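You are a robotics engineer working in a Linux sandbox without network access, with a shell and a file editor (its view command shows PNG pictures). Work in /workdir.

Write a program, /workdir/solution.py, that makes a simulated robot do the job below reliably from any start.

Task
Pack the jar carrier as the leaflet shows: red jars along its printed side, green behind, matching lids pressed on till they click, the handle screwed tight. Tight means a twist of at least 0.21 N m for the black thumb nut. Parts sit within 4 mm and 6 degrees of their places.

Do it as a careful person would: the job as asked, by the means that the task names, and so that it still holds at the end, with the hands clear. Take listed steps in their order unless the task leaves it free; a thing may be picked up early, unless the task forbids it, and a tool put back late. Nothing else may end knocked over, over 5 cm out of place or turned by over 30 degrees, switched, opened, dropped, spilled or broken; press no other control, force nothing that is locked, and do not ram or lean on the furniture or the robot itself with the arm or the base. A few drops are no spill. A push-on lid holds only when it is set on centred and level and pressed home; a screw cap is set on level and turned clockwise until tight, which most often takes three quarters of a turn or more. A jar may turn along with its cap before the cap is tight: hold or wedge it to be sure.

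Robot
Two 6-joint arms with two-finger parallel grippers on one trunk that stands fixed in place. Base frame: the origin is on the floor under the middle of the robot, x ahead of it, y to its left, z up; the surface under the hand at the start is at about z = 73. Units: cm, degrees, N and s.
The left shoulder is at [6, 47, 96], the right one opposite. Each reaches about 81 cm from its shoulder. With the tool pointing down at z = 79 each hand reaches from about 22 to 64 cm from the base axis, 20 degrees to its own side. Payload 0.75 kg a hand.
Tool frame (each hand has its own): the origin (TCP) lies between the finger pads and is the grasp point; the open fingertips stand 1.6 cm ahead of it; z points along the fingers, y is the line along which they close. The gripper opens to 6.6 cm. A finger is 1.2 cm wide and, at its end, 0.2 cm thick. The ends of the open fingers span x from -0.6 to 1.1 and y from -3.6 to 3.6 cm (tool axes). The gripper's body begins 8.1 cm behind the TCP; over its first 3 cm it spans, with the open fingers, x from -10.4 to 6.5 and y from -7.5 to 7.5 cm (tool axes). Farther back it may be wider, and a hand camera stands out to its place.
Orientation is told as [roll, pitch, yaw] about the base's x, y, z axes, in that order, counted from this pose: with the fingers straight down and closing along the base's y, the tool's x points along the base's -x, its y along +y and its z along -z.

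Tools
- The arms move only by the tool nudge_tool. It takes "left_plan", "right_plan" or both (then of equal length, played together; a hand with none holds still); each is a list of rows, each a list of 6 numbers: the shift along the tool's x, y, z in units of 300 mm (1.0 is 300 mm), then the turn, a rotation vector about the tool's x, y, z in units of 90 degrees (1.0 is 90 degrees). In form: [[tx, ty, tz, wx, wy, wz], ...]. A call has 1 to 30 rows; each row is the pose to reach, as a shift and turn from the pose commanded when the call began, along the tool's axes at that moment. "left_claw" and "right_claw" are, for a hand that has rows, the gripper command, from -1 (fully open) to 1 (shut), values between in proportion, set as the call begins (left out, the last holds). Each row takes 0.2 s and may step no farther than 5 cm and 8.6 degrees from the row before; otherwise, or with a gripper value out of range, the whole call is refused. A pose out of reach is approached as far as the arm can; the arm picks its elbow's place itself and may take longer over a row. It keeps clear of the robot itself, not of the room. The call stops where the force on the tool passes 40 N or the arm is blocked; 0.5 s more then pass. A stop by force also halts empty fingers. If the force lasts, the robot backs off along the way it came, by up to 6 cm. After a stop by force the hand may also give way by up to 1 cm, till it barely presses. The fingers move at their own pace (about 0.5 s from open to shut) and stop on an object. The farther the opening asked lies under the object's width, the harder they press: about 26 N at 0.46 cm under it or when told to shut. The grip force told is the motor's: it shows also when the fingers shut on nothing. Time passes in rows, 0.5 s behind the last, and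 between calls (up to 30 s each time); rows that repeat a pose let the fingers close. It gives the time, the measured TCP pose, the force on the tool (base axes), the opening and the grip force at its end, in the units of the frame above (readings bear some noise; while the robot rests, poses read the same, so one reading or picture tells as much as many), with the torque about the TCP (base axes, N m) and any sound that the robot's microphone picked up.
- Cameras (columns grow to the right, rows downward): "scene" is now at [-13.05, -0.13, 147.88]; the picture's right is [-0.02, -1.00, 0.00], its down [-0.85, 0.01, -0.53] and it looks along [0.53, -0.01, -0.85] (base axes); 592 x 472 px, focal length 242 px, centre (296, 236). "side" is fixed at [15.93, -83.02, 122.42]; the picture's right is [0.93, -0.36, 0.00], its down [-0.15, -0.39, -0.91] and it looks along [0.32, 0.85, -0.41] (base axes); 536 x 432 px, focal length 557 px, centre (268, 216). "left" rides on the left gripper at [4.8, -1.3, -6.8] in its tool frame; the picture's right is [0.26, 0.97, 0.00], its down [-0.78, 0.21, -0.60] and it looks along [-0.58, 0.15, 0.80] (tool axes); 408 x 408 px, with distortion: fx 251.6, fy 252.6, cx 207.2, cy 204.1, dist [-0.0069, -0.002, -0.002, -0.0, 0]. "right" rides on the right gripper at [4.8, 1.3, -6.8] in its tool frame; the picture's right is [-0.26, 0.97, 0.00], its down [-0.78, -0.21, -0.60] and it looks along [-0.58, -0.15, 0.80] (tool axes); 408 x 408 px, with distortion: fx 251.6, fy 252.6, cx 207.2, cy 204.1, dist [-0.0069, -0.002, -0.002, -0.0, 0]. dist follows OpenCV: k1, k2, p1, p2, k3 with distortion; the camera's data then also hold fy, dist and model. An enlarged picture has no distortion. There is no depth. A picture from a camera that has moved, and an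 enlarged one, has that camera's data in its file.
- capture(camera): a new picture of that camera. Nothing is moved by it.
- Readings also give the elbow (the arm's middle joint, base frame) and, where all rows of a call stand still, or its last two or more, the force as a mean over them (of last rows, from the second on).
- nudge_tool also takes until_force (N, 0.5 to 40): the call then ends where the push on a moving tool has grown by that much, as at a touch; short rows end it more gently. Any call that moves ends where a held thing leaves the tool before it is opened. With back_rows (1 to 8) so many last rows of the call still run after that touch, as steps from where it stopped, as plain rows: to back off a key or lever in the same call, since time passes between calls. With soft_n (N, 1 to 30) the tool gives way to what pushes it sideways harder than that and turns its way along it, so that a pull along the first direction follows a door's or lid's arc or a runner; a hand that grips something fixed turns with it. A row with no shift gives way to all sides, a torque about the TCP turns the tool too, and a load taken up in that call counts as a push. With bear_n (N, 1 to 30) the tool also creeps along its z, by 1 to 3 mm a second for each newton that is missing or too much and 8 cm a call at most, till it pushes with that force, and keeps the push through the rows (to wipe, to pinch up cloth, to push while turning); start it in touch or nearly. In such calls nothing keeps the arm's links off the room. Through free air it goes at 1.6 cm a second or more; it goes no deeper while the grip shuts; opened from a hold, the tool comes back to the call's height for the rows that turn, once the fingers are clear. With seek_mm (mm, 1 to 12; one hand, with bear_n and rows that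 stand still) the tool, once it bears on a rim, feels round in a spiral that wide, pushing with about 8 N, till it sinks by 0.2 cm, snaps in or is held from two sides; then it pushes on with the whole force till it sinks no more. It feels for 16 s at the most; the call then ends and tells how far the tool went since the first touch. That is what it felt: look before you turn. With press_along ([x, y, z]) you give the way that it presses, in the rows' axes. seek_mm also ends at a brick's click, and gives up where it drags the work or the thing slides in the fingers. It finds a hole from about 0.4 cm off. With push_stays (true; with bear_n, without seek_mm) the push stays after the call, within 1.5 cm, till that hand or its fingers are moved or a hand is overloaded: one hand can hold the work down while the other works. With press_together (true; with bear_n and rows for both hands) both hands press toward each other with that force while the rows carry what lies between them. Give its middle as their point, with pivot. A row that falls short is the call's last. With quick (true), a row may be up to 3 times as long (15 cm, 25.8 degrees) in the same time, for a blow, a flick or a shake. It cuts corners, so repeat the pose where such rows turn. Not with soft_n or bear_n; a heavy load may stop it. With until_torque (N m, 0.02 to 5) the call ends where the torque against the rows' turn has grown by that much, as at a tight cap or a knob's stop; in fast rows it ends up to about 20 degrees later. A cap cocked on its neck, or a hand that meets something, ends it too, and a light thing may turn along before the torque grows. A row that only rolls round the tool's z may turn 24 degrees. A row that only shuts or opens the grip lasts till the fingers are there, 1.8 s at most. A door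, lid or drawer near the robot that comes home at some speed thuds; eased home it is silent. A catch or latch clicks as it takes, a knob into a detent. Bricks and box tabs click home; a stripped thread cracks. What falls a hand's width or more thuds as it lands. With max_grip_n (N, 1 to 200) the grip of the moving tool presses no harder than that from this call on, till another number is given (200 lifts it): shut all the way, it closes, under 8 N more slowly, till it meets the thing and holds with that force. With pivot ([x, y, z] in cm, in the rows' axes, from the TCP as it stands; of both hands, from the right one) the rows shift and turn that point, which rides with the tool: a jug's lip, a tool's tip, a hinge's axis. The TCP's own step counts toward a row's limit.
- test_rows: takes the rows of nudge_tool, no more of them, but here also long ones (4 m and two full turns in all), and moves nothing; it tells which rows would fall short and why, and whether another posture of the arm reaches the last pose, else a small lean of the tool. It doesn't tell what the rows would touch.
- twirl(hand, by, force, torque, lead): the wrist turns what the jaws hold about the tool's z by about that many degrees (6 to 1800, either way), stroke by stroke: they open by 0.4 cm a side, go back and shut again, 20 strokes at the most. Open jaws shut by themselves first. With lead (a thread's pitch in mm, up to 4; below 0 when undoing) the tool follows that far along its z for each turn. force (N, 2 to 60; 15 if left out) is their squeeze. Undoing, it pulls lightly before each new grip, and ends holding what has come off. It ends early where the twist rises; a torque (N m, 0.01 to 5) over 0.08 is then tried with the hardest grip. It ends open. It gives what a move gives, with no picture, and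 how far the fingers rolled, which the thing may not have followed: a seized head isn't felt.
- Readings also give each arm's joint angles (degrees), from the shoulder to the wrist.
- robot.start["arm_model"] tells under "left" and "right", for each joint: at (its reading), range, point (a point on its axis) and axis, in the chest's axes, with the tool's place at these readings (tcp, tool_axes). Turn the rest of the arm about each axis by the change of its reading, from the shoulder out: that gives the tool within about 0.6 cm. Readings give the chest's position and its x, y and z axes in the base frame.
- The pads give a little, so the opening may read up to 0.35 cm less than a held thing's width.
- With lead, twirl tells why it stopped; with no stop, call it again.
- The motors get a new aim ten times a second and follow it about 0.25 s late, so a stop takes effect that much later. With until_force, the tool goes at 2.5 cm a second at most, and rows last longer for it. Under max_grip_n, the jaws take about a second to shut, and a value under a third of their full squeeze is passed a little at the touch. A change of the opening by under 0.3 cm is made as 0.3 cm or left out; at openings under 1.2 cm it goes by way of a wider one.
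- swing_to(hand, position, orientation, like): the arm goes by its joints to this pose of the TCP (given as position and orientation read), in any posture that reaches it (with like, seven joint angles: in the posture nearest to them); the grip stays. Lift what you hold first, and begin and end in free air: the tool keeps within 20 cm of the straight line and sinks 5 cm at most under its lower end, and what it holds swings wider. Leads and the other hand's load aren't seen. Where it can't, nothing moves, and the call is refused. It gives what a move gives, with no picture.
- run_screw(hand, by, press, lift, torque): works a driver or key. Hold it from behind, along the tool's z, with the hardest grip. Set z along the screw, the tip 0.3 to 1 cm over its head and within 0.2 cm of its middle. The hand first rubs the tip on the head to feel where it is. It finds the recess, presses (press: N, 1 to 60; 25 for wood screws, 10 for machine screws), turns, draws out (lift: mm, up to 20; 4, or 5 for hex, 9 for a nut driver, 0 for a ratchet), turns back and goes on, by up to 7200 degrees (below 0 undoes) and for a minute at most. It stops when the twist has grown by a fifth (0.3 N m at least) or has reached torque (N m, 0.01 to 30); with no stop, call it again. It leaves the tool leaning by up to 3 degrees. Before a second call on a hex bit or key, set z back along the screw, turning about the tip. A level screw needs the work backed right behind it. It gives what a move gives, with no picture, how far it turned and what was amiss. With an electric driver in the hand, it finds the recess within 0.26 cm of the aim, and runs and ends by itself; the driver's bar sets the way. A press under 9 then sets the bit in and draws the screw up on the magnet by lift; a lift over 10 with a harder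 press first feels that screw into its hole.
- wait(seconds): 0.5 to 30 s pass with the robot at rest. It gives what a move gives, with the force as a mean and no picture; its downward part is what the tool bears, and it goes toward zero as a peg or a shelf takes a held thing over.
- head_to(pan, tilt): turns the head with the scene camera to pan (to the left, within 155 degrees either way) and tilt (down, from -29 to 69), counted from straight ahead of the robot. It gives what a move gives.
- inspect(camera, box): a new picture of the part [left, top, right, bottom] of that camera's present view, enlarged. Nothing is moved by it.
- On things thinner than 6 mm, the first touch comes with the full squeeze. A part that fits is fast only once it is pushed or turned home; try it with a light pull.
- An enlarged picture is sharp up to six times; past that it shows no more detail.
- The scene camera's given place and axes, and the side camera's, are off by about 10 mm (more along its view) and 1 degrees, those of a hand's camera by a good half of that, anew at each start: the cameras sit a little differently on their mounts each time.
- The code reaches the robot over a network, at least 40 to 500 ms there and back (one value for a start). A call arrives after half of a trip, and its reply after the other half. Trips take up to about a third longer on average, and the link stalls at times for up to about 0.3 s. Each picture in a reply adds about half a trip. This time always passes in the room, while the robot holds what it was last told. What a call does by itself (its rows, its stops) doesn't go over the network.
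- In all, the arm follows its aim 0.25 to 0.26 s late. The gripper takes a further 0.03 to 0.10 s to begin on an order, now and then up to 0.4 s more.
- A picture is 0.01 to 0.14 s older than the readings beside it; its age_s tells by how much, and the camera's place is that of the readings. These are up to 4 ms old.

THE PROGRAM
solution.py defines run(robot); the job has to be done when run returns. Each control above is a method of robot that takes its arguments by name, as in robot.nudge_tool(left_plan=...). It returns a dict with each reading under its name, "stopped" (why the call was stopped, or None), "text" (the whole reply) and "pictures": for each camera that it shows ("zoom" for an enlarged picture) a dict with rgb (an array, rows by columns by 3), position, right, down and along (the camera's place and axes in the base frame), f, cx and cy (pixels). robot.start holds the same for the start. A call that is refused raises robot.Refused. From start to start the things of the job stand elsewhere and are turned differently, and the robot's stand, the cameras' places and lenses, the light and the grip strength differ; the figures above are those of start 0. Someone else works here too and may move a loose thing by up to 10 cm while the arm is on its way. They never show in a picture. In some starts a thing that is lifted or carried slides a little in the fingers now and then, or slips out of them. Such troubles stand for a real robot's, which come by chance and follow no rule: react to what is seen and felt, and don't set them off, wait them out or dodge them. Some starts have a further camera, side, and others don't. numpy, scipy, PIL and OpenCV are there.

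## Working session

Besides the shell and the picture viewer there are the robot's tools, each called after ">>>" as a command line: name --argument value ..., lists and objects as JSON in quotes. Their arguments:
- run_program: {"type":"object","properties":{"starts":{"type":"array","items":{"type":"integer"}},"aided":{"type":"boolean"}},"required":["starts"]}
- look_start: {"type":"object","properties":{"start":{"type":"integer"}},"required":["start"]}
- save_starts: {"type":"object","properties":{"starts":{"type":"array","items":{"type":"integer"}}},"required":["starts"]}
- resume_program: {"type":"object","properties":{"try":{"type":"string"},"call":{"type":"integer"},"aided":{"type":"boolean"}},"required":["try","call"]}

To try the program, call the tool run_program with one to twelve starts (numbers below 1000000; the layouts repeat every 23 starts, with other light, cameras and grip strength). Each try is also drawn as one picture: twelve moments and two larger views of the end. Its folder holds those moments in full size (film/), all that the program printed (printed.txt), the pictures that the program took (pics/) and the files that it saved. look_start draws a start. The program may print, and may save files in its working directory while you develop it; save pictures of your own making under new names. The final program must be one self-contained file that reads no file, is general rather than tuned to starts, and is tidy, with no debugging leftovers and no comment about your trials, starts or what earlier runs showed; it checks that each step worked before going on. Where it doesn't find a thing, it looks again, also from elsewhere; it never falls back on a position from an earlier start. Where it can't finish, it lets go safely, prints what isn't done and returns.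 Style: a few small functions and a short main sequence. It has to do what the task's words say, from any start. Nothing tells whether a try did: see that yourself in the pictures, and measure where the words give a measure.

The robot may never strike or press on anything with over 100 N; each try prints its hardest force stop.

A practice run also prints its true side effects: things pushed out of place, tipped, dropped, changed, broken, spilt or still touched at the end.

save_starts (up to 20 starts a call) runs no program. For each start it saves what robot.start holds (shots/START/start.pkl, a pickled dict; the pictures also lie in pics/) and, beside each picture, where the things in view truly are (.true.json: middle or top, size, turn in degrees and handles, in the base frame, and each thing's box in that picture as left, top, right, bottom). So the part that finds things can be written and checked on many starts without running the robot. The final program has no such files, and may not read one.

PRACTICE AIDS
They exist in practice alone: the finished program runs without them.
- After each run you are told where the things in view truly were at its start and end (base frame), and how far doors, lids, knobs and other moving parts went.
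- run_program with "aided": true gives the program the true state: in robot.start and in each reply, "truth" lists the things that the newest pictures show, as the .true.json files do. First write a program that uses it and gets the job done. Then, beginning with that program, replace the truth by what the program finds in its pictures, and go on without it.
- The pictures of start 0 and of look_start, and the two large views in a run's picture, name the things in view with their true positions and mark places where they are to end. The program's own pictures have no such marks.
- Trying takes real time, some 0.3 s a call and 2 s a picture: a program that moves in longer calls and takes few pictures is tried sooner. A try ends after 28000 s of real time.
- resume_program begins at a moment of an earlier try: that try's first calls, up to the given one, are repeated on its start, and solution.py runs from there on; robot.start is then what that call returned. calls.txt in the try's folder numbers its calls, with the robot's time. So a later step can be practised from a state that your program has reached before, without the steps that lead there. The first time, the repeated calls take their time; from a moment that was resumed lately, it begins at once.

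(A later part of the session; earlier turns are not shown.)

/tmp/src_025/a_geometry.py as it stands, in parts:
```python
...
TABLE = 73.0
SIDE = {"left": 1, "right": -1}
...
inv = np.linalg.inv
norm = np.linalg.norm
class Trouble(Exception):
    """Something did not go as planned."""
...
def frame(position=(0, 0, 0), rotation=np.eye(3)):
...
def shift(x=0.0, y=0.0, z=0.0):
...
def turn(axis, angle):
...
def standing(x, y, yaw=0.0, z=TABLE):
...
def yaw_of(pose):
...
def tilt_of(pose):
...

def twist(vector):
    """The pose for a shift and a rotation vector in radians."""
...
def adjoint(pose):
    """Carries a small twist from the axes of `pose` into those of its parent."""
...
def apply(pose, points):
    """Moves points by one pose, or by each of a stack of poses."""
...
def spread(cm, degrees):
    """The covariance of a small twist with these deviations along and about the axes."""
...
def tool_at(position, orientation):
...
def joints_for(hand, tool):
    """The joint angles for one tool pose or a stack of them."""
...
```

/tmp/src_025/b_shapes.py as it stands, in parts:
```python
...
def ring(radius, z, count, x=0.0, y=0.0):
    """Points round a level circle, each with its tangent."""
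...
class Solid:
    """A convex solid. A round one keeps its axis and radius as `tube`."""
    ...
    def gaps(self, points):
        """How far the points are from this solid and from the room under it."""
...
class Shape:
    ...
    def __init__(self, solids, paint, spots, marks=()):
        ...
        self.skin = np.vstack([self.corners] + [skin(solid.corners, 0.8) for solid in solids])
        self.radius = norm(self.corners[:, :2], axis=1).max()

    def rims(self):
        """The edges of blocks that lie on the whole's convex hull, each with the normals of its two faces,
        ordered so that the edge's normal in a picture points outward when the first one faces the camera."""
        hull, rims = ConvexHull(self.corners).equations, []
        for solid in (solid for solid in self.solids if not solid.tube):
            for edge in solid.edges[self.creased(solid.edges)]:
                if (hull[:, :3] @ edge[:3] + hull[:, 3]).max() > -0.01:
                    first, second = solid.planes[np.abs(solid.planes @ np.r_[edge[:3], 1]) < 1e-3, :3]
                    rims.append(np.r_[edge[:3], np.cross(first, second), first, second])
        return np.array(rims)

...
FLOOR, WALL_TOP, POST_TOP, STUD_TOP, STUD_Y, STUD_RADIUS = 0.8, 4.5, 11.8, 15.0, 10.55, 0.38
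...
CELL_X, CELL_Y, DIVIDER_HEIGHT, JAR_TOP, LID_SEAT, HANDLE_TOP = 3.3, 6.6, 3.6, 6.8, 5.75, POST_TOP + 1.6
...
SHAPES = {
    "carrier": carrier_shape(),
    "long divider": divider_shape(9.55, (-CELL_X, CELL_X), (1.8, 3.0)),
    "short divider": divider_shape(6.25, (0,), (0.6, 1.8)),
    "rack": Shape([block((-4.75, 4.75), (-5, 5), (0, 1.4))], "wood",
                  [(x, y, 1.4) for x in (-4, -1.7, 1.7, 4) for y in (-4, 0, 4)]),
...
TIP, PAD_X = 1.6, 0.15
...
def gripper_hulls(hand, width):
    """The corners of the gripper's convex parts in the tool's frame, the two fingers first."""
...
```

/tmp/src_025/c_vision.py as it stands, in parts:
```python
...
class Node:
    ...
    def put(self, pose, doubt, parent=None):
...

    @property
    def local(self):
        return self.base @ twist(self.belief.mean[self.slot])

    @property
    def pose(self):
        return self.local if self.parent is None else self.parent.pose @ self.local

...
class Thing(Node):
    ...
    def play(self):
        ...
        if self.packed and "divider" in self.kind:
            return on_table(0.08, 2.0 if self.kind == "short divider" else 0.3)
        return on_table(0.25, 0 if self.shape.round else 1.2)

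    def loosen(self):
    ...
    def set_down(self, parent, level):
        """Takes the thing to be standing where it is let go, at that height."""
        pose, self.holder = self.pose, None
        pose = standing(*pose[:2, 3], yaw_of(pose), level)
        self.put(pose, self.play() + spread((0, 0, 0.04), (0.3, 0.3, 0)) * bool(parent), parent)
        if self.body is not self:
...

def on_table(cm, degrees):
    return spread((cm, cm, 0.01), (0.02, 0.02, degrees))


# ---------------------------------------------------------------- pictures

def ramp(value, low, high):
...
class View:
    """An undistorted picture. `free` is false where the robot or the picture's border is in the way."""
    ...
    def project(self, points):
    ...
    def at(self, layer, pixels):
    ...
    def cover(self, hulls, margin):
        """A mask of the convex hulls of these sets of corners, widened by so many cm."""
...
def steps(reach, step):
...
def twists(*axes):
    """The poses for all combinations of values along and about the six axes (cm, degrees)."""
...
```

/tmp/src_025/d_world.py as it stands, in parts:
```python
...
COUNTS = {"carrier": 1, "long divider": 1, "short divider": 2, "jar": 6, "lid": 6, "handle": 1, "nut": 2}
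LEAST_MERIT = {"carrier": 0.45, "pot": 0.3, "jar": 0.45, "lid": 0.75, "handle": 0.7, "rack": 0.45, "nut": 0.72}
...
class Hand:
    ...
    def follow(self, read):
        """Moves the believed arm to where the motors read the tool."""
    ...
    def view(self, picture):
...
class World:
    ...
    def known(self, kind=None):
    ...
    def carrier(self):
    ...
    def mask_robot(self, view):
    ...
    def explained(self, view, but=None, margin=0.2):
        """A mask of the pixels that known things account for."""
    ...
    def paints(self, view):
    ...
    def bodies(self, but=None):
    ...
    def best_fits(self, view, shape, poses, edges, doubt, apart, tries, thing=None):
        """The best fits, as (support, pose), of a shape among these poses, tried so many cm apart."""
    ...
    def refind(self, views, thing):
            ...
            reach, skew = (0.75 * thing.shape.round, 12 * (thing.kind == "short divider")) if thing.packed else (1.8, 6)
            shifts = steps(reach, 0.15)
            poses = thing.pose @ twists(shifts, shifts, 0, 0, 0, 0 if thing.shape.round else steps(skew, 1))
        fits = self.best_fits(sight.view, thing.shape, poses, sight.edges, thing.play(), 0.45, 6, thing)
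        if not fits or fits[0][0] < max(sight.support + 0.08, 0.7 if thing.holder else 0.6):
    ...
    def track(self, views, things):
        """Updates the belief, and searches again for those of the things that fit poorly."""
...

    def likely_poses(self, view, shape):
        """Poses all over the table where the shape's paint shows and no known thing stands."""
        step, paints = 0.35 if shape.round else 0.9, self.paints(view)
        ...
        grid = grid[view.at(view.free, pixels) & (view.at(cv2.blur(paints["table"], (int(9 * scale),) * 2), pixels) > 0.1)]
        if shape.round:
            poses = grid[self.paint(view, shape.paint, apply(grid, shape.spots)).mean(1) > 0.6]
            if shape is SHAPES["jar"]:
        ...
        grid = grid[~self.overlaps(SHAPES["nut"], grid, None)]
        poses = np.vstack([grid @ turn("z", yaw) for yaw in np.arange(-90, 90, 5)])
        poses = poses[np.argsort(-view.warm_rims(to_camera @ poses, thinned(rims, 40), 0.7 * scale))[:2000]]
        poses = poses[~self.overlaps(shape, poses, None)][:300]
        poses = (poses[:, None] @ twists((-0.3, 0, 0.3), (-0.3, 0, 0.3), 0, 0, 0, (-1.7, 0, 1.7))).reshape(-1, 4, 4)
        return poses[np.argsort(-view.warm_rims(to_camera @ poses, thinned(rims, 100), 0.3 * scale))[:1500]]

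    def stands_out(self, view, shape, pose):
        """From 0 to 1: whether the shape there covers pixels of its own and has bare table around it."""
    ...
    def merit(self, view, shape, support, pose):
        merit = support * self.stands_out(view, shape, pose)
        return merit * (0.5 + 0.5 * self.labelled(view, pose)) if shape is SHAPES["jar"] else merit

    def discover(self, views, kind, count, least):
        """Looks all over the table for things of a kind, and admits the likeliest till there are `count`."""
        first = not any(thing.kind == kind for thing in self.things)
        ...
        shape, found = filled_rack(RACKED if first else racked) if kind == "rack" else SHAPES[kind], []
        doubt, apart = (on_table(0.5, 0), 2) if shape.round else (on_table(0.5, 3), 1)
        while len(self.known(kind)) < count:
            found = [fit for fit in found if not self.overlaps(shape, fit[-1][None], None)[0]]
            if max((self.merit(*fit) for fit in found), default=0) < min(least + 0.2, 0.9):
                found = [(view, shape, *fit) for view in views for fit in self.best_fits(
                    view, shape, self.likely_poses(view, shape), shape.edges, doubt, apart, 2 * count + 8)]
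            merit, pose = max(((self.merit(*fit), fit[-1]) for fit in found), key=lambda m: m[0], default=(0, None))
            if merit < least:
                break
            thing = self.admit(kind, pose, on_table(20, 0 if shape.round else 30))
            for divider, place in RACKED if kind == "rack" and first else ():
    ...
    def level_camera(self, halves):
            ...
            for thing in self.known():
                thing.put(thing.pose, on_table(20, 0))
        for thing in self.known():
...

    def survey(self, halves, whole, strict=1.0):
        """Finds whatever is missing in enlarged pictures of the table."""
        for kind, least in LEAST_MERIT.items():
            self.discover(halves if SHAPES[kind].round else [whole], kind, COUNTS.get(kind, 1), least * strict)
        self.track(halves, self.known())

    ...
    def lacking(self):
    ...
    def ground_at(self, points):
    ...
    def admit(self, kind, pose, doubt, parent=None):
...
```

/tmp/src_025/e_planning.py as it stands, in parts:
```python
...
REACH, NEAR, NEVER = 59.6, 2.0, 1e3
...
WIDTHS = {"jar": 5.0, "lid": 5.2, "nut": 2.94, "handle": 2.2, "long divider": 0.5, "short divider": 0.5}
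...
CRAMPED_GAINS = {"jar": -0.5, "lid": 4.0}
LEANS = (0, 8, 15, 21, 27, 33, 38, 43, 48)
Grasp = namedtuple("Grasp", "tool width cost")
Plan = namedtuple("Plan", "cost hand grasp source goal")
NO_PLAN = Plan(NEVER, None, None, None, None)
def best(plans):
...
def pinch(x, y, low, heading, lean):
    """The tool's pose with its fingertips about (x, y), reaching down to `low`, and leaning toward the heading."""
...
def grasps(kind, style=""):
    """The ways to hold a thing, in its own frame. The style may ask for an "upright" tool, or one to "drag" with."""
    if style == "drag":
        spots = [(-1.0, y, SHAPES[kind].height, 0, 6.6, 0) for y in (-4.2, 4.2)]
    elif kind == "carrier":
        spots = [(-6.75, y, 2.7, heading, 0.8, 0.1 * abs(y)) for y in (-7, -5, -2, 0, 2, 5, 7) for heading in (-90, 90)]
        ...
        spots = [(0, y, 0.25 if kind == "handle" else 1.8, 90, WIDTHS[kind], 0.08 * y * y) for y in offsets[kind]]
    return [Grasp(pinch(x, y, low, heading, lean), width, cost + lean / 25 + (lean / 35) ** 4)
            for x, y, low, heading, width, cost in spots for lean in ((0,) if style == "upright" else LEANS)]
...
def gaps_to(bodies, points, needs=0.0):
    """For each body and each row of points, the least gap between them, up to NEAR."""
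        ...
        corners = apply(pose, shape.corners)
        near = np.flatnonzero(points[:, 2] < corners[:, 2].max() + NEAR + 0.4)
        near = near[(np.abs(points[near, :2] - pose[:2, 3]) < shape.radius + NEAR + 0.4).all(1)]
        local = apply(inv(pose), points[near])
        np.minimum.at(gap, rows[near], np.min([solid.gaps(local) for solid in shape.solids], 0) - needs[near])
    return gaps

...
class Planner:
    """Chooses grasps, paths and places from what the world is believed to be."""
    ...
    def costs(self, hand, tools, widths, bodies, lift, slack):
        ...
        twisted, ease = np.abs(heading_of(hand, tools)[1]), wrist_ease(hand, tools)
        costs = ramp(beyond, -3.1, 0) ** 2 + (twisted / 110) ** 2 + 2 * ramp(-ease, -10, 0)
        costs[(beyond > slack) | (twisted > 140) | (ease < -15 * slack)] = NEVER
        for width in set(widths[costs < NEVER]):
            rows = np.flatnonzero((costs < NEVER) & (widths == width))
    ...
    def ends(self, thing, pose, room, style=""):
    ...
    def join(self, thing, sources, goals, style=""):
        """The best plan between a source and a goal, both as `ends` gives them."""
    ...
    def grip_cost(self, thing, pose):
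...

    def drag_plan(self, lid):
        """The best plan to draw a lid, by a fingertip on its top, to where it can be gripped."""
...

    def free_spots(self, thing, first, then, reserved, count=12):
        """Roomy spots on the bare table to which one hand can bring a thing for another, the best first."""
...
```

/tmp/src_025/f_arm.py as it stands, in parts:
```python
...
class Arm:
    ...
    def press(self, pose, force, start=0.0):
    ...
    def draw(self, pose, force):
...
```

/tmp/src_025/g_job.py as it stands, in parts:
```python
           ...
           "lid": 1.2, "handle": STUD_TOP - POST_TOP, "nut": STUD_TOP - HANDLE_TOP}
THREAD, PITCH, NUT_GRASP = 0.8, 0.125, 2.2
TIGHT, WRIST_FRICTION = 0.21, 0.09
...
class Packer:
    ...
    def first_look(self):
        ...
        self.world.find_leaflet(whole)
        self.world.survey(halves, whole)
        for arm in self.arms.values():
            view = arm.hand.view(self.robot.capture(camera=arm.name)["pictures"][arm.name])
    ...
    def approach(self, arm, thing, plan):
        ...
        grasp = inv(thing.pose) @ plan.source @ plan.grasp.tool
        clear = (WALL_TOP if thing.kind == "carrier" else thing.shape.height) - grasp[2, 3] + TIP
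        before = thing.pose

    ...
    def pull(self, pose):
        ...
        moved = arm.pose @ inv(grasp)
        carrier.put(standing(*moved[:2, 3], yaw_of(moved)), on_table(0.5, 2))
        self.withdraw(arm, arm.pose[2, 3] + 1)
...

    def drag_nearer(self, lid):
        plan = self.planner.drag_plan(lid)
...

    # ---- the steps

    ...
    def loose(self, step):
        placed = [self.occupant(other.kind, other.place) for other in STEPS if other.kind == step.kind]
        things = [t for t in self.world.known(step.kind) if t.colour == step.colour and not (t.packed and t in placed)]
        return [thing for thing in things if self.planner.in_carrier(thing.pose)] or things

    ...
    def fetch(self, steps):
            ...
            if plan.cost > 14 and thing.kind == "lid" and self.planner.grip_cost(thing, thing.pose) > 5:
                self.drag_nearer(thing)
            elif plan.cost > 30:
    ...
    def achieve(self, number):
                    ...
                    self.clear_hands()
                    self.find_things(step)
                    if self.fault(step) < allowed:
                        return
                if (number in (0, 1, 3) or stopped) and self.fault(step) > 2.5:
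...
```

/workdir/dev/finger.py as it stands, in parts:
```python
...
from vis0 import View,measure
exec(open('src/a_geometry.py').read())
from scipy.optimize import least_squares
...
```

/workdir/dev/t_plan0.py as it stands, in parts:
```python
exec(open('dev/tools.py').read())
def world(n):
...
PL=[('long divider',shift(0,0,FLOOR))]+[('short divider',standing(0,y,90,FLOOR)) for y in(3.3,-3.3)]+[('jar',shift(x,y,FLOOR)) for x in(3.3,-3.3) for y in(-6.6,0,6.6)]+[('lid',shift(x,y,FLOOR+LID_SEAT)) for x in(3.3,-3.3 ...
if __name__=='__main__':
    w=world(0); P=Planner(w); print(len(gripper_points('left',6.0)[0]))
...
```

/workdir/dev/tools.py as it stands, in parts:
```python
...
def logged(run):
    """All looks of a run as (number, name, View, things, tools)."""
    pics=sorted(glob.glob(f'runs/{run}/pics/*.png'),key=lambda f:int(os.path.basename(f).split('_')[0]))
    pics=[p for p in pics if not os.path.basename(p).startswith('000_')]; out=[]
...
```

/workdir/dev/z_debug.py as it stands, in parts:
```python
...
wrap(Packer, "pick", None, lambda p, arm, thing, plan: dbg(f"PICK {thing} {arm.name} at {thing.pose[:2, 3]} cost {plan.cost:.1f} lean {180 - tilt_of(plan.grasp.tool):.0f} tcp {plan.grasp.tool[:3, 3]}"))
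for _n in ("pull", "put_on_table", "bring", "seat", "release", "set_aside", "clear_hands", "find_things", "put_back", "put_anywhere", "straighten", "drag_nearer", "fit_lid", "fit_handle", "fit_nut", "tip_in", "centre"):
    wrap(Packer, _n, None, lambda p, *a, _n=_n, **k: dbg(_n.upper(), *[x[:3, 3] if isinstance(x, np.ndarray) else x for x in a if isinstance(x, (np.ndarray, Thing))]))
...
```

View /tmp/m.png

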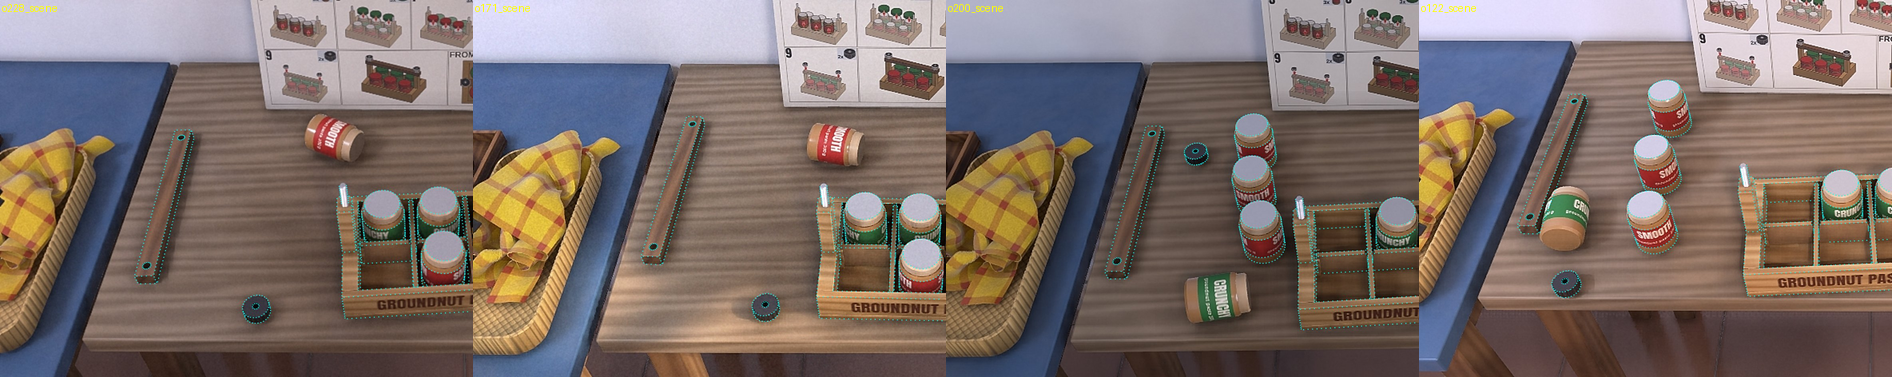

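```bash
cd /workdir && cat > /tmp/e1.py <<'EOF'
exec(open('dev/sub.py').read())
sub('src/a_geometry.py', '''def twist(vector):''', '''def toppled(pose):
    return tilt_of(pose) > 60


def twist(vector):''')
sub('src/b_shapes.py', '''        self.radius = norm(self.corners[:, :2], axis=1).max()
''', '''        self.radius = norm(self.corners[:, :2], axis=1).max()
        self.on_side = shift(0, 0, self.corners[:, 0].max()) @ turn("y", 90)

    def swivels(self, pose):
        """Whether a turn about the vertical would show."""
        return not self.round or toppled(pose)

    def sliding(self, pose, cm, degrees):
        """The covariance, in its own axes, of a slide on what it stands on."""
        axes = adjoint(inv(frame(rotation=pose[:3, :3])))
        return axes @ spread((cm, cm, 0.01), (0.02, 0.02, degrees * self.swivels(pose))) @ axes.T
''')
sub('src/c_vision.py', '''    @property
    def body(self):''', '''    @property
    def rest(self):
        """Its pose in a level frame under it."""
        return self.shape.on_side if toppled(self.pose) else np.eye(4)

    @property
    def body(self):''',
'''            return on_table(0.08, 2.0 if self.kind == "short divider" else 0.3)
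        return on_table(0.25, 0 if self.shape.round else 1.2)
''', '''            return self.shape.sliding(self.pose, 0.08, 2.0 if self.kind == "short divider" else 0.3)
        return self.shape.sliding(self.pose, 0.25, 1.2) * (4 if toppled(self.pose) else 1)

    def slid_to(self, pose, cm, degrees):
        self.put(pose, self.shape.sliding(pose, cm, degrees))
''',
'''        pose, self.holder = self.pose, None
        pose = standing(*pose[:2, 3], yaw_of(pose), level)
''', '''        pose, self.holder = standing(*self.pose[:2, 3], yaw_of(self.pose @ inv(self.rest)), level) @ self.rest, None
''',
'''def on_table(cm, degrees):
    return spread((cm, cm, 0.01), (0.02, 0.02, degrees))


''', '')
sub('src/d_world.py',
'''            shifts = steps(reach, 0.15)
            poses = thing.pose @ twists(shifts, shifts, 0, 0, 0, 0 if thing.shape.round else steps(skew, 1))
''', '''            shifts, skews = steps(reach, 0.15), steps(skew * thing.shape.swivels(thing.pose), 1)
            poses = thing.pose @ inv(thing.rest) @ twists(shifts, shifts, 0, 0, 0, skews) @ thing.rest
''',
'''    def likely_poses(self, view, shape):
        """Poses all over the table where the shape's paint shows and no known thing stands."""''',
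'''    def likely_poses(self, view, shape, rest):
        """Poses all over the table where the shape, resting so, would show its paint and no known thing stands."""''',
'''        if shape.round:
            poses = grid[self.paint''', '''        if shape.round and toppled(rest):
            label = view.project(apply(grid, ring(1.0, 2 * shape.radius - 0.3, 6)[:, :3]))
            grid = grid[view.at(paints["bright"] * ~self.explained(view), label).mean(1) > 0.3]
            return (grid[:, None] @ twists(0, 0, 0, 0, 0, range(0, 360, 8)) @ shift(-shape.height / 2) @ rest).reshape(-1, 4, 4)
        if shape.round:
            poses = grid[self.paint''',
'''        poses = np.vstack([grid @ turn("z", yaw) for yaw in np.arange(-90, 90, 5)])''',
'''        poses = np.vstack([grid @ turn("z", yaw) @ rest for yaw in np.arange(-90, 90, 5)])''',
'''        poses = (poses[:, None] @ twists((-0.3, 0, 0.3), (-0.3, 0, 0.3), 0, 0, 0, (-1.7, 0, 1.7))).reshape(-1, 4, 4)
''', '''        nudges = inv(rest) @ twists((-0.3, 0, 0.3), (-0.3, 0, 0.3), 0, 0, 0, (-1.7, 0, 1.7)) @ rest
        poses = (poses[:, None] @ nudges).reshape(-1, 4, 4)
''',
'''    def discover(self, views, kind, count, least):
        """Looks all over the table for things of a kind, and admits the likeliest till there are `count`."""''',
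'''    def discover(self, views, kind, count, least, upset=False):
        """Looks all over the table for things of a kind, upset ones too if asked, and admits the likeliest
        till there are `count`."""''',
'''        doubt, apart = (on_table(0.5, 0), 2) if shape.round else (on_table(0.5, 3), 1)
''', '''        rests, apart = [np.eye(4)] + upset * [shape.on_side], 2 if shape.round else 1
''',
'''                found = [(view, shape, *fit) for view in views for fit in self.best_fits(
                    view, shape, self.likely_poses(view, shape), shape.edges, doubt, apart, 2 * count + 8)]
''', '''                found = [(view, shape, *fit) for view in views for rest in rests
                         for fit in self.best_fits(view, shape, self.likely_poses(view, shape, rest), shape.edges,
                                                   shape.sliding(rest, 0.5, 3), apart, 2 * count + 8)]
''',
'''on_table(20, 0 if shape.round else 30))''', '''shape.sliding(pose, 20, 30))''',
'''                thing.put(thing.pose, on_table(20, 0))''', '''                thing.slid_to(thing.pose, 20, 0)''',
'''    def survey(self, halves, whole, strict=1.0):
        """Finds whatever is missing in enlarged pictures of the table."""
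        for kind, least in LEAST_MERIT.items():
            self.discover(halves if SHAPES[kind].round else [whole], kind, COUNTS.get(kind, 1), least * strict)
''', '''    def survey(self, halves, whole, upset=()):
        """Finds whatever is missing in enlarged pictures of the table. Things of some kinds may be upset."""
        for kind, least in LEAST_MERIT.items():
            self.discover(halves if SHAPES[kind].round else [whole], kind, COUNTS.get(kind, 1), least, kind in upset)
''')
sub('src/e_planning.py',
'''    """The ways to hold a thing, in its own frame. The style may ask for an "upright" tool, or one to "drag" with."""
    if style == "drag":
        spots = [(-1.0, y, SHAPES[kind].height, 0, 6.6, 0) for y in (-4.2, 4.2)]
''', '''    """The ways to hold a thing, in its own frame. The style may ask for an "upright" tool, for one to "drag"
    a lid or the toppled handle with, or for one that comes from the "side" of a jar."""
    rest = SHAPES[kind].on_side if (kind, style) == ("handle", "drag") else np.eye(4)
    if style == "side":
        return [Grasp(pinch(0.4 * way, 0, 3.6, 0, way * lean), WIDTHS[kind], 0) for way in (-1, 1) for lean in SIDE_LEANS]
    if toppled(rest):
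        spots = [(0.8, y, 2.35, heading, 6.6, 0.1 * abs(y)) for y in (-6, -3, 0, 3) for heading in (0, 180)]
        spots += [(0.8 + x, y, 2.35, heading, 6.6, 1.5) for x in (-3.4, 3.4) for y in (-4, 0, 4) for heading in (-90, 90)]
    elif style == "drag":
        spots = [(-1.0, y, SHAPES[kind].height, 0, 6.6, 0) for y in (-4.2, 4.2)]
''',
'''    return [Grasp(pinch(x, y, low, heading, lean), width,''', '''    return [Grasp(inv(rest) @ pinch(x, y, low, heading, lean), width,''',
'''LEANS = (0, 8, 15, 21, 27, 33, 38, 43, 48)
''', '''LEANS = (0, 8, 15, 21, 27, 33, 38, 43, 48)
SIDE_LEANS = (42, 48, 54, 65, 78, 90, 105, 120, 132)
''',
'''        near = np.flatnonzero(points[:, 2] < corners[:, 2].max() + NEAR + 0.4)
        near = near[(np.abs(points[near, :2] - pose[:2, 3]) < shape.radius + NEAR + 0.4).all(1)]
        local = apply(inv(pose), points[near])
        np.minimum.at(gap, rows[near], np.min([solid.gaps(local) for solid in shape.solids], 0) - needs[near])
''', '''        low, high = corners.min(0) - NEAR - 0.4, corners.max(0) + NEAR + 0.4
        near = np.flatnonzero(points[:, 2] < high[2])
        near = near[(np.abs(2 * points[near] - low - high) < high - low)[:, :2].all(1)]
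        local, measure = apply(inv(pose), points[near]), Solid.distances if toppled(pose) else Solid.gaps
        np.minimum.at(gap, rows[near], np.min([measure(solid, local) for solid in shape.solids], 0).clip(0) - needs[near])
''',
'''        costs = ramp(beyond, -3.1, 0) ** 2 + (twisted / 110) ** 2 + 2 * ramp(-ease, -10, 0)
        costs[(beyond > slack) | (twisted > 140) | (ease < -15 * slack)] = NEVER
''', '''        askew = np.abs(tools[:, 2, 1])
        costs = ramp(beyond, -3.1, 0) ** 2 + (twisted / 110) ** 2 + 2 * ramp(-ease, -10, 0) + 12 * askew ** 2
        costs[(beyond > slack) | (twisted > 140) | (ease < -15 * slack) | (askew > 0.55) | (tools[:, 2, 2] > -0.5)] = NEVER
''')
between('src/e_planning.py', '    def drag_plan(self, lid):', '    def free_spots(', '''    def drag_plan(self, thing):
        """The best plan to draw a fingertip along on a thing, which brings a lid nearer and rolls the handle off its edge."""
        if toppled(thing.pose):
            goals = [thing.pose @ shift(0, 0, way) for way in (-2.6, 2.6)]
        else:
            goals = [shift(*offset) @ thing.pose for radius in (3, 5) for offset in ring(radius, 0, 12)[:, :3]]
        plans, sources = [], self.ends(thing, thing.pose, 0, "drag")
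        for goal in goals:
            after = goal @ inv(thing.rest)
            plan = self.join(thing, sources, self.ends(thing, goal, 0, "drag"), "drag")
            plans.append(plan._replace(cost=plan.cost + 2 * self.grip_cost(thing, after) + self.crowding(thing, after)))
        return best(plans)

    def crowding(self, thing, pose):
        """What it costs that a thing at this pose comes near to others or to the end of the bare table."""
        points = apply(pose, thing.shape.skin)
        gap = gaps_to(self.world.bodies(thing), points[None]).min()
        return 8 * ramp(-gap, -1.2, 0) + NEVER * (gap < 0.1) + np.clip(2 - self.world.ground_at(points), 0, 4).mean()

    def righting(self, jar):
        """The best plan to stand a toppled jar up, or else to lay it down where that can be done."""
        plans, sources = [], self.ends(jar, jar.pose, 1.4, "side")
        hand = min(SIDE, key=lambda name: sources[name][0].min())
        for spot in self.free_spots(jar, hand, hand, [], 8):
            upright = self.ends(jar, spot, 1.4, "side")
            plans.append(self.join(jar, sources, upright, "side"))
            for pose in spot @ twists(0, 0, 0, 0, 0, range(0, 360, 45)) @ shift(-JAR_TOP / 2) @ jar.rest:
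                lying = self.ends(jar, pose, 1.4, "side")
                plan, rest = self.join(jar, sources, lying, "side"), self.join(jar, lying, upright, "side")
                plans.append(plan._replace(cost=plan.cost + rest.cost + self.crowding(jar, pose) + 5))
        return best(plans)

''')
sub('src/g_job.py',
'''        world.survey(halves, whole)
        for thing in (thing''', '''        world.survey(halves, whole, UPSETS)
        for thing in (thing''',
'''        clear = (WALL_TOP if thing.kind == "carrier" else thing.shape.height) - grasp[2, 3] + TIP
''', '''        clear = (TABLE + WALL_TOP if thing.kind == "carrier" else thing.top) - (thing.pose @ grasp)[2, 3] + TIP
''',
'''        carrier.put(standing(*moved[:2, 3], yaw_of(moved)), on_table(0.5, 2))''',
'''        carrier.slid_to(standing(*moved[:2, 3], yaw_of(moved)), 0.5, 2)''',
'''THREAD, PITCH''', '''UPSETS = ("jar", "handle")
THREAD, PITCH''',
'''                self.drag_nearer(thing)''', '''                self.drag(thing)''',
'''t.colour == step.colour and not (t.packed and t in placed)]''', '''t.colour == step.colour and not (t.packed and t in placed)]
        things = [thing for thing in things if not toppled(thing.pose)]''',
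'''                    self.find_things(step)
                    if self.fault''', '''                    self.find_things(step)
                    self.stand_up()
                    if self.fault''')
between('src/g_job.py', '    def drag_nearer(self, lid):', '    # ---- the steps', '''    def drag(self, thing):
        plan = self.planner.drag_plan(thing)
        if plan.cost >= NEVER:
            raise Trouble(f"the {thing} is out of reach")
        arm = self.arms[plan.hand]
        self.approach(arm, thing, plan)
        arm.press(plan.source @ plan.grasp.tool, 5)
        arm.draw(plan.goal @ plan.grasp.tool, 5)
        thing.slid_to(plan.goal @ inv(thing.rest), 0.8, 4)
        arm.through(shift(0, 0, 3) @ arm.pose)
        if self.look(arm, [thing], scene=True).get(thing, 0) < 0.6:
            raise Trouble(f"the {thing} did not follow")

    def stand_up(self):
        """Sets the toppled things upright, as far as there is room for that."""
        for thing in 2 * self.world.known():
            if toppled(thing.pose) and thing.kind == "handle":
                self.drag(thing)
            elif toppled(thing.pose) and (plan := self.planner.righting(thing)).cost < NEVER:
                self.set_aside(thing, plan)

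''')
EOF
python3 /tmp/e1.py; grep -n "on_table(" src/*.py dev/z_debug.py dev/smoke.py dev/t_plan.py | grep -v put_on_table; sed -i 's/"drag_nearer"/"drag", "stand_up"/' dev/z_debug.py; grep -n "drag_nearer\|drag_plan" dev/*.py
```

```text
dev/t_plan.py:10:    def insert(s,arm,step): arm.load.put(s.plan.goal,on_table(0,0),s.seat_of(step)[0]); s.out.append(desc(s.plan).replace('.','')[0]+f"{s.plan.cost:.0f}")
dev/t_plan.py:12:        plan=s.planner.drag_plan(lid); s.out.append(f"[drag {lid.pose[:2,3].round()}>{plan.goal[:2,3].round()} {desc(plan)}]"); lid.put(plan.goal,on_table(0,0))
dev/t_plan.py:17:        plan=s.planner.direct(s.world.carrier,pose); c=s.world.carrier; s.out.append(f"<C {c.pose[0,3]:.0f},{c.pose[1,3]:.0f},{yaw_of(c.pose):.0f}>{pose[0,3]:.0f},{pose[1,3]:.0f},{yaw_of(pose):.0f} {desc(plan)}>"); c.put(pose,on_table(0,0))
dev/t_plan.py:11:    def drag_nearer(s,lid):
dev/t_plan.py:12:        plan=s.planner.drag_plan(lid); s.out.append(f"[drag {lid.pose[:2,3].round()}>{plan.goal[:2,3].round()} {desc(plan)}]"); lid.put(plan.goal,on_table(0,0))
```

```bash
cd /workdir && export OMP_NUM_THREADS=1 OPENBLAS_NUM_THREADS=1 && sed -i 's/on_table(0,0)/np.zeros((6,6))/g; s/def drag_nearer(s,lid)/def drag(s,lid)/' dev/t_plan.py && cat > dev/t_upset.py <<'EOF'
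exec(open('dev/tools.py').read())
import sys,time
def rebuilt(run,k,look):
    """World as at that look, with the views of the table."""
    w=state(run,k)['world']; d=pickle.load(open(f'runs/{run}/o{look:03d}_scene.pkl','rb'))
    for t in w.things: t.lost=True; t.holder=None; vars(t).setdefault('twist',0.0)
    for kind,pose,held in d['things']:
        t=w.admit(kind,pose,SHAPES[kind].sliding(pose,0.2,1)); t.packed=pose[2,3]>TABLE+0.5 and kind!='pot'
    w.scene.put(d['cam'],spread(0.05,0.05))
    pics=sorted(glob.glob(f'runs/{run}/pics/*.png'),key=lambda f:int(os.path.basename(f).split('_')[0])); pics=[p for p in pics if not os.path.basename(p).startswith('000_')]
    V=[]
    for p in pics[d['pic']:d['pic']+3]:
        pic=json.load(open(p[:-3]+'json')); pic['rgb']=cv2.imread(p)[...,::-1].copy(); v=View(pic,w.scene)
        for n,(pose,width) in d['tools'].items(): v.free&=~v.cover([apply(pose,c) for c in gripper_hulls(n,width)],0.5)
        V.append(v)
    return w,V[:2],V[2]
if __name__=='__main__':
  ims=[]
  for run,k,look in [('021_start1',8,228),('020_start14',8,172),('021_start17',5,201),('021_start5',5,122),('025_start23',15,302)]:
    w,halves,whole=rebuilt(run,k,look); lack=w.lacking(); old=w.merit; log=[]
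    def merit(*f): m=old(*f); log.append((round(m,2),round(f[2],2),f[1] is SHAPES['jar'],tuple(f[3][:2,3].round(1)),round(tilt_of(f[3])),round(np.degrees(np.arctan2(f[3][1,2],f[3][0,2]))))); return m
    w.merit=merit; t0=time.time()
    for kind in lack: w.discover(halves if SHAPES[kind].round else [whole],kind,COUNTS[kind],LEAST_MERIT[kind],True)
    print(run,lack,w.lacking(),f'{time.time()-t0:.1f}s'); [print('    ',*[np.array(x).tolist() for x in l]) for l in sorted(set(log),reverse=True)[:5]]
    sup=w.track(halves,w.known())
    for t in w.known():
        if toppled(t.pose):
            t0=time.time(); p=Planner(w); plan=p.righting(t) if t.kind=='jar' else p.drag_plan(t)
            print('  ',t,'support',round(sup.get(t,-1),2),'plan',round(plan.cost,1),plan.hand,*( [] if plan.hand is None else [f"lean {180-tilt_of(P@plan.grasp.tool):.0f} at {(P@plan.grasp.tool)[:3,3].round(1)} tilt {tilt_of(P):.0f} j {joints_for(plan.hand,P@plan.grasp.tool).round()}" for P in (plan.source,plan.goal)]),f'{time.time()-t0:.1f}s')
            c=halves[0].project(t.pose[:3,3][None])[0].astype(int); im=overlay(halves[0],w,2); im=np.pad(im,((200,200),(200,200),(0,0))); ims.append(im[2*c[1]:2*c[1]+400,2*c[0]:2*c[0]+400])
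  cv2.imwrite('/tmp/m.png',np.hstack(ims)[...,::-1])
EOF
python3 dev/t_upset.py
```

```text
021_start1 ['jar'] [] 3.4s
     0.92 0.9200000166893005 True [62.1, 16.7] 90 -116
     0.52 0.5199999809265137 True [59.7, 10.5] 90 73
     0.46 0.46000000834465027 True [67.4, -51.6] 90 56
     0.46 0.46000000834465027 True [59.3, 10.9] 90 50
     0.42 0.44999998807907104 True [65.5, -42.4] 90 -119
   red jar support 0.92 plan 9.1 left lean 15 at [60.2 13.2 76.1] tilt 90 j [-32. -14.  29.   2.  60. -97.] lean 0 at [55.5 21.  76.1] tilt 90 j [-28. -23.  45.   0.  67. -28.] 2.7sTraceback (most recent call last):
  File "/workdir/dev/t_upset.py", line 23, in <module>
    for kind in lack: w.discover(halves if SHAPES[kind].round else [whole],kind,COUNTS[kind],LEAST_MERIT[kind],True)
                      ~~~~~~~~~~^^^^^^^^^^^^^^^^^^^^^^^^^^^^^^^^^^^^^^^^^^^^^^^^^^^^^^^^^^^^^^^^^^^^^^^^^^^^^^^^^^^^
  File "/workdir/src/d_world.py", line 325, in discover
    for fit in self.best_fits(view, shape, self.likely_poses(view, shape, rest), shape.edges,
                                           ~~~~~~~~~~~~~~~~~^^^^^^^^^^^^^^^^^^^
  File "/workdir/src/d_world.py", line 270, in likely_poses
    grid = grid[self.before_leaflet(grid[:, :3, 3]) > 0]
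                ~~~~~~~~~~~~~~~~~~~^^^^^^^^^^^^^^^^
  File "/workdir/src/d_world.py", line 410, in before_leaflet
    local = apply(inv(self.leaflet), points)
                      ^^^^^^^^^^^^
AttributeError: 'World' object has no attribute 'leaflet'
```

```bash
cd /workdir && export OMP_NUM_THREADS=1 OPENBLAS_NUM_THREADS=1 && cat > /tmp/e1.py <<'EOF'
exec(open('dev/sub.py').read())
sub('src/d_world.py', '''        merit = support * self.stands_out(view, shape, pose)
''', '''        merit = support * self.stands_out(view, shape, pose) * (support > 0.62 or not toppled(pose))
''')
sub('dev/t_upset.py', "    for t in w.things: t.lost", "    vars(w).setdefault('leaflet',standing(72,0)@turn('y',15))\n    for t in w.things: t.lost", "round(f[2],2)", "round(float(f[2]),2)", "round(m,2)", "round(float(m),2)")
EOF
python3 /tmp/e1.py; python3 dev/t_upset.py
```

```text
021_start1 ['jar'] [] 3.3s
     0.92 0.92 True [62.1, 16.7] 90 -116
     0.32 0.42 True [62.9, 15.8] 0 -125
     0.31 0.37 True [62.3, 17.9] 0 -103
     0.3 0.36 True [63.4, 13.4] 0 177
     0.26 0.38 True [65.4, 15.4] 0 140
   red jar support 0.92 plan 9.1 left lean 15 at [60.2 13.2 76.1] tilt 90 j [-32. -14.  29.   2.  60. -97.] lean 0 at [55.5 21.  76.1] tilt 90 j [-28. -23.  45.   0.  67. -28.] 2.4s
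020_start14 ['jar'] [] 3.2s
     0.89 0.89 True [60.5, 12.9] 90 -103
     0.63 0.63 True [59.5, 8.0] 90 81
     0.37 0.49 True [63.6, 11.3] 0 38
     0.31 0.41 True [73.0, -56.6] 0 -31
     0.31 0.4 True [63.0, 8.6] 0 170
   red jar support 0.89 plan 12.5 left lean 21 at [59.5  9.3 76.1] tilt 90 j [-32. -12.  27. -11.  57.  78.] lean 15 at [46.4 23.  76.1] tilt 90 j [-34. -44.  91.  16.  32. -47.] 3.0s
021_start17 ['jar'] [] 3.0s
     0.85 0.85 True [35.2, 21.9] 90 -80
     0.33 0.37 True [63.5, -22.9] 0 -155
     0.26 0.26 True [61.4, -22.2] 0 -171
     0.22 0.29 True [73.0, -56.7] 0 -105
     0.17 0.3 True [73.3, -41.5] 0 -128
   green jar support 0.85 plan 15.4 left lean 19 at [35.8 17.3 76. ] tilt 90 j [-54. -43.  90.  25.  50.   8.] lean 12 at [44.1 25.  76. ] tilt 90 j [-27. -37.  76.  -6.  62. -24.] 3.8s
021_start5 ['jar'] [] 3.6s
     0.91 0.91 True [43.8, 35.6] 90 6
     0.73 0.73 True [50.3, 36.2] 90 -175
     0.33 0.33 True [64.7, -14.9] 0 -19
     0.29 0.32 True [75.7, -45.8] 0 120
     0.27 0.32 True [77.6, -47.0] 0 -124
   green jar support 0.93 plan 3.9 left lean 36 at [48.8 36.1 75.8] tilt 90 j [-10. -19.  47.  -9.  97. -14.] lean 54 at [39.7 19.  78.1] tilt 0 j [ -58.  -45.  113.  104.   45. -153.] 3.9s
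025_start23 ['handle'] [] 3.9s
     0.86 0.86 False [54.7, 34.1] 90 -89
     0.86 0.86 False [54.6, 34.1] 90 -89
     0.84 0.84 False [54.6, 34.1] 90 -89
     0.78 0.78 False [53.1, 34.1] 90 -89
     0.63 0.63 False [53.5, 33.6] 0 70
   handle support 0.92 plan 18.1 left lean 0 at [54.8 29.9 76.9] tilt 90 j [-19. -32.  63.  -0.  59. -20.] lean 0 at [54.8 27.3 76.9] tilt 90 j [-22. -30.  59.  -0.  61. -23.] 0.7s
```

View /tmp/m.png

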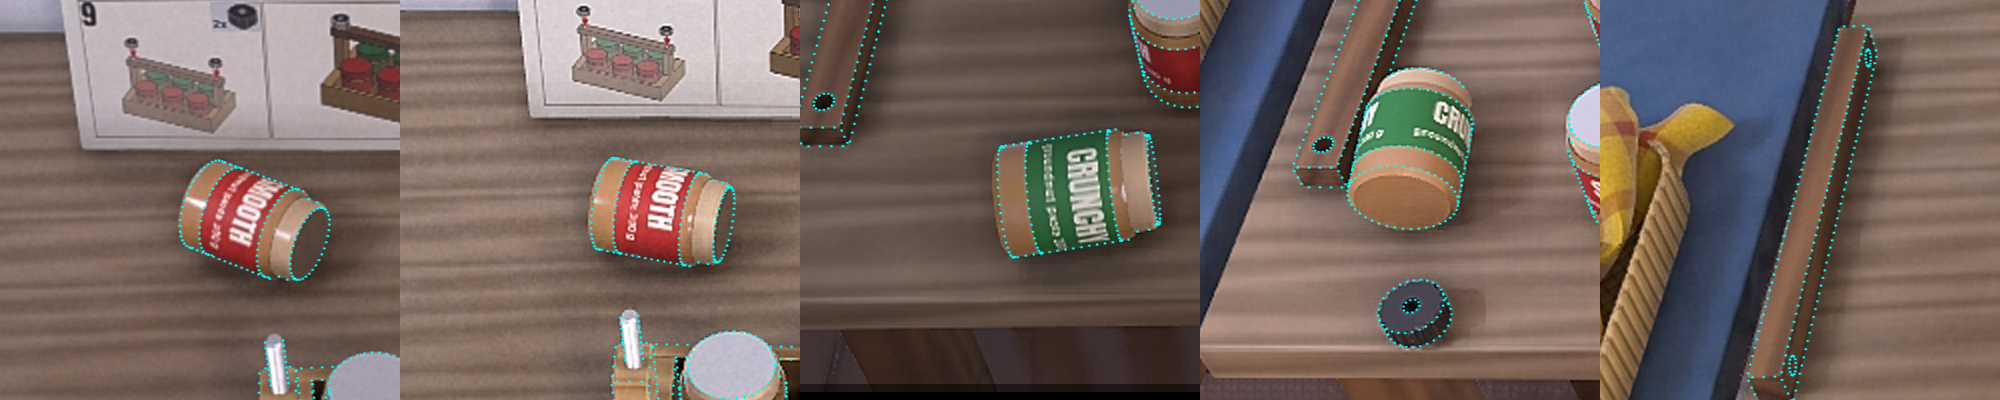

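```bash
cd /workdir && export OMP_NUM_THREADS=1 OPENBLAS_NUM_THREADS=1 && cat > /tmp/t38.py <<'EOF'
__name__='x'
exec(open('dev/t_upset.py').read())
import glob
run='025_start38'
w=state(run,0)['world']
pics=sorted(glob.glob(f'runs/{run}/pics/*.png'),key=lambda f:int(os.path.basename(f).split('_')[0])); pics=[p for p in pics if not os.path.basename(p).startswith('000_')]
print(pics[:5])
pic=json.load(open(pics[3][:-3]+'json')); pic['rgb']=cv2.imread(pics[3])[...,::-1].copy(); v=View(pic,w.scene)
for h in w.hands.values(): h.follow(tool_at(*PARKS[h.name])); h.width=6.6
w.mask_robot(v)
sh=SHAPES['handle']; P=w.likely_poses(v,sh,np.eye(4)); print(len(P),P[:5,:2,3])
for s,p in w.best_fits(v,sh,P,sh.edges,sh.sliding(np.eye(4),.5,3),1,10): print(round(s,2),round(w.stands_out(v,sh,p),2),p[:2,3].round(1),round(yaw_of(p)))
im=overlay(v,w,2); t=(w.paints(v)['table']*255).astype(np.uint8); cv2.imwrite('/tmp/m.png',np.hstack([im[...,::-1],cv2.resize(np.dstack([t]*3),None,fx=1,fy=2)]))
EOF
python3 /tmp/t38.py; grep -E "SURVEY|PRINT" runs/025_start38/log.txt | uniq -c -f2 | cut -c1-100 | head -30
```

```text
['runs/025_start38/pics/005_scene.png', 'runs/025_start38/pics/006_zoom.png', 'runs/025_start38/pics/007_zoom.png', 'runs/025_start38/pics/008_zoom.png', 'runs/025_start38/pics/009_left.png']
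1500 [[55.3 41.9]
 [55.6 42.2]
 [55.6 41.9]
 [55.  41.9]
 [55.3 42.2]]
0.8 1.0 [54.3 41.9] -89
0.8 0.75 [55.4 42.8] -90
0.67 0.78 [65.  42.8] -90
0.61 1.0 [55.4 42.2] -87
0.59 1.0 [60.8 42.4] -86
0.59 1.0 [56.4 42.2] -86
0.57 1.0 [53.4 42.1] -86
0.56 0.9 [53.2 41.3] 81
0.53 0.9 [54.3 42.6] -92
0.45 0.83 [ 67.5 -45. ] 60
      5    7    6.7 SURVEY lacking ['handle']
      1  565 1102.9 PRINT Looking again: no loose handle is to be seen
      5  568 1102.9 SURVEY lacking ['handle']
      1  579 1132.2 PRINT Looking again: no loose handle is to be seen
      5  583 1137.5 SURVEY lacking ['handle']
      1  594 1165.9 PRINT Looking again: no loose handle is to be seen
      1  598 1171.5 SURVEY lacking []
      1  814 1651.2 PRINT The carrier is packed.
      1  814 1651.2 PRINT calls 814 sim 1651.2 real 3414
```

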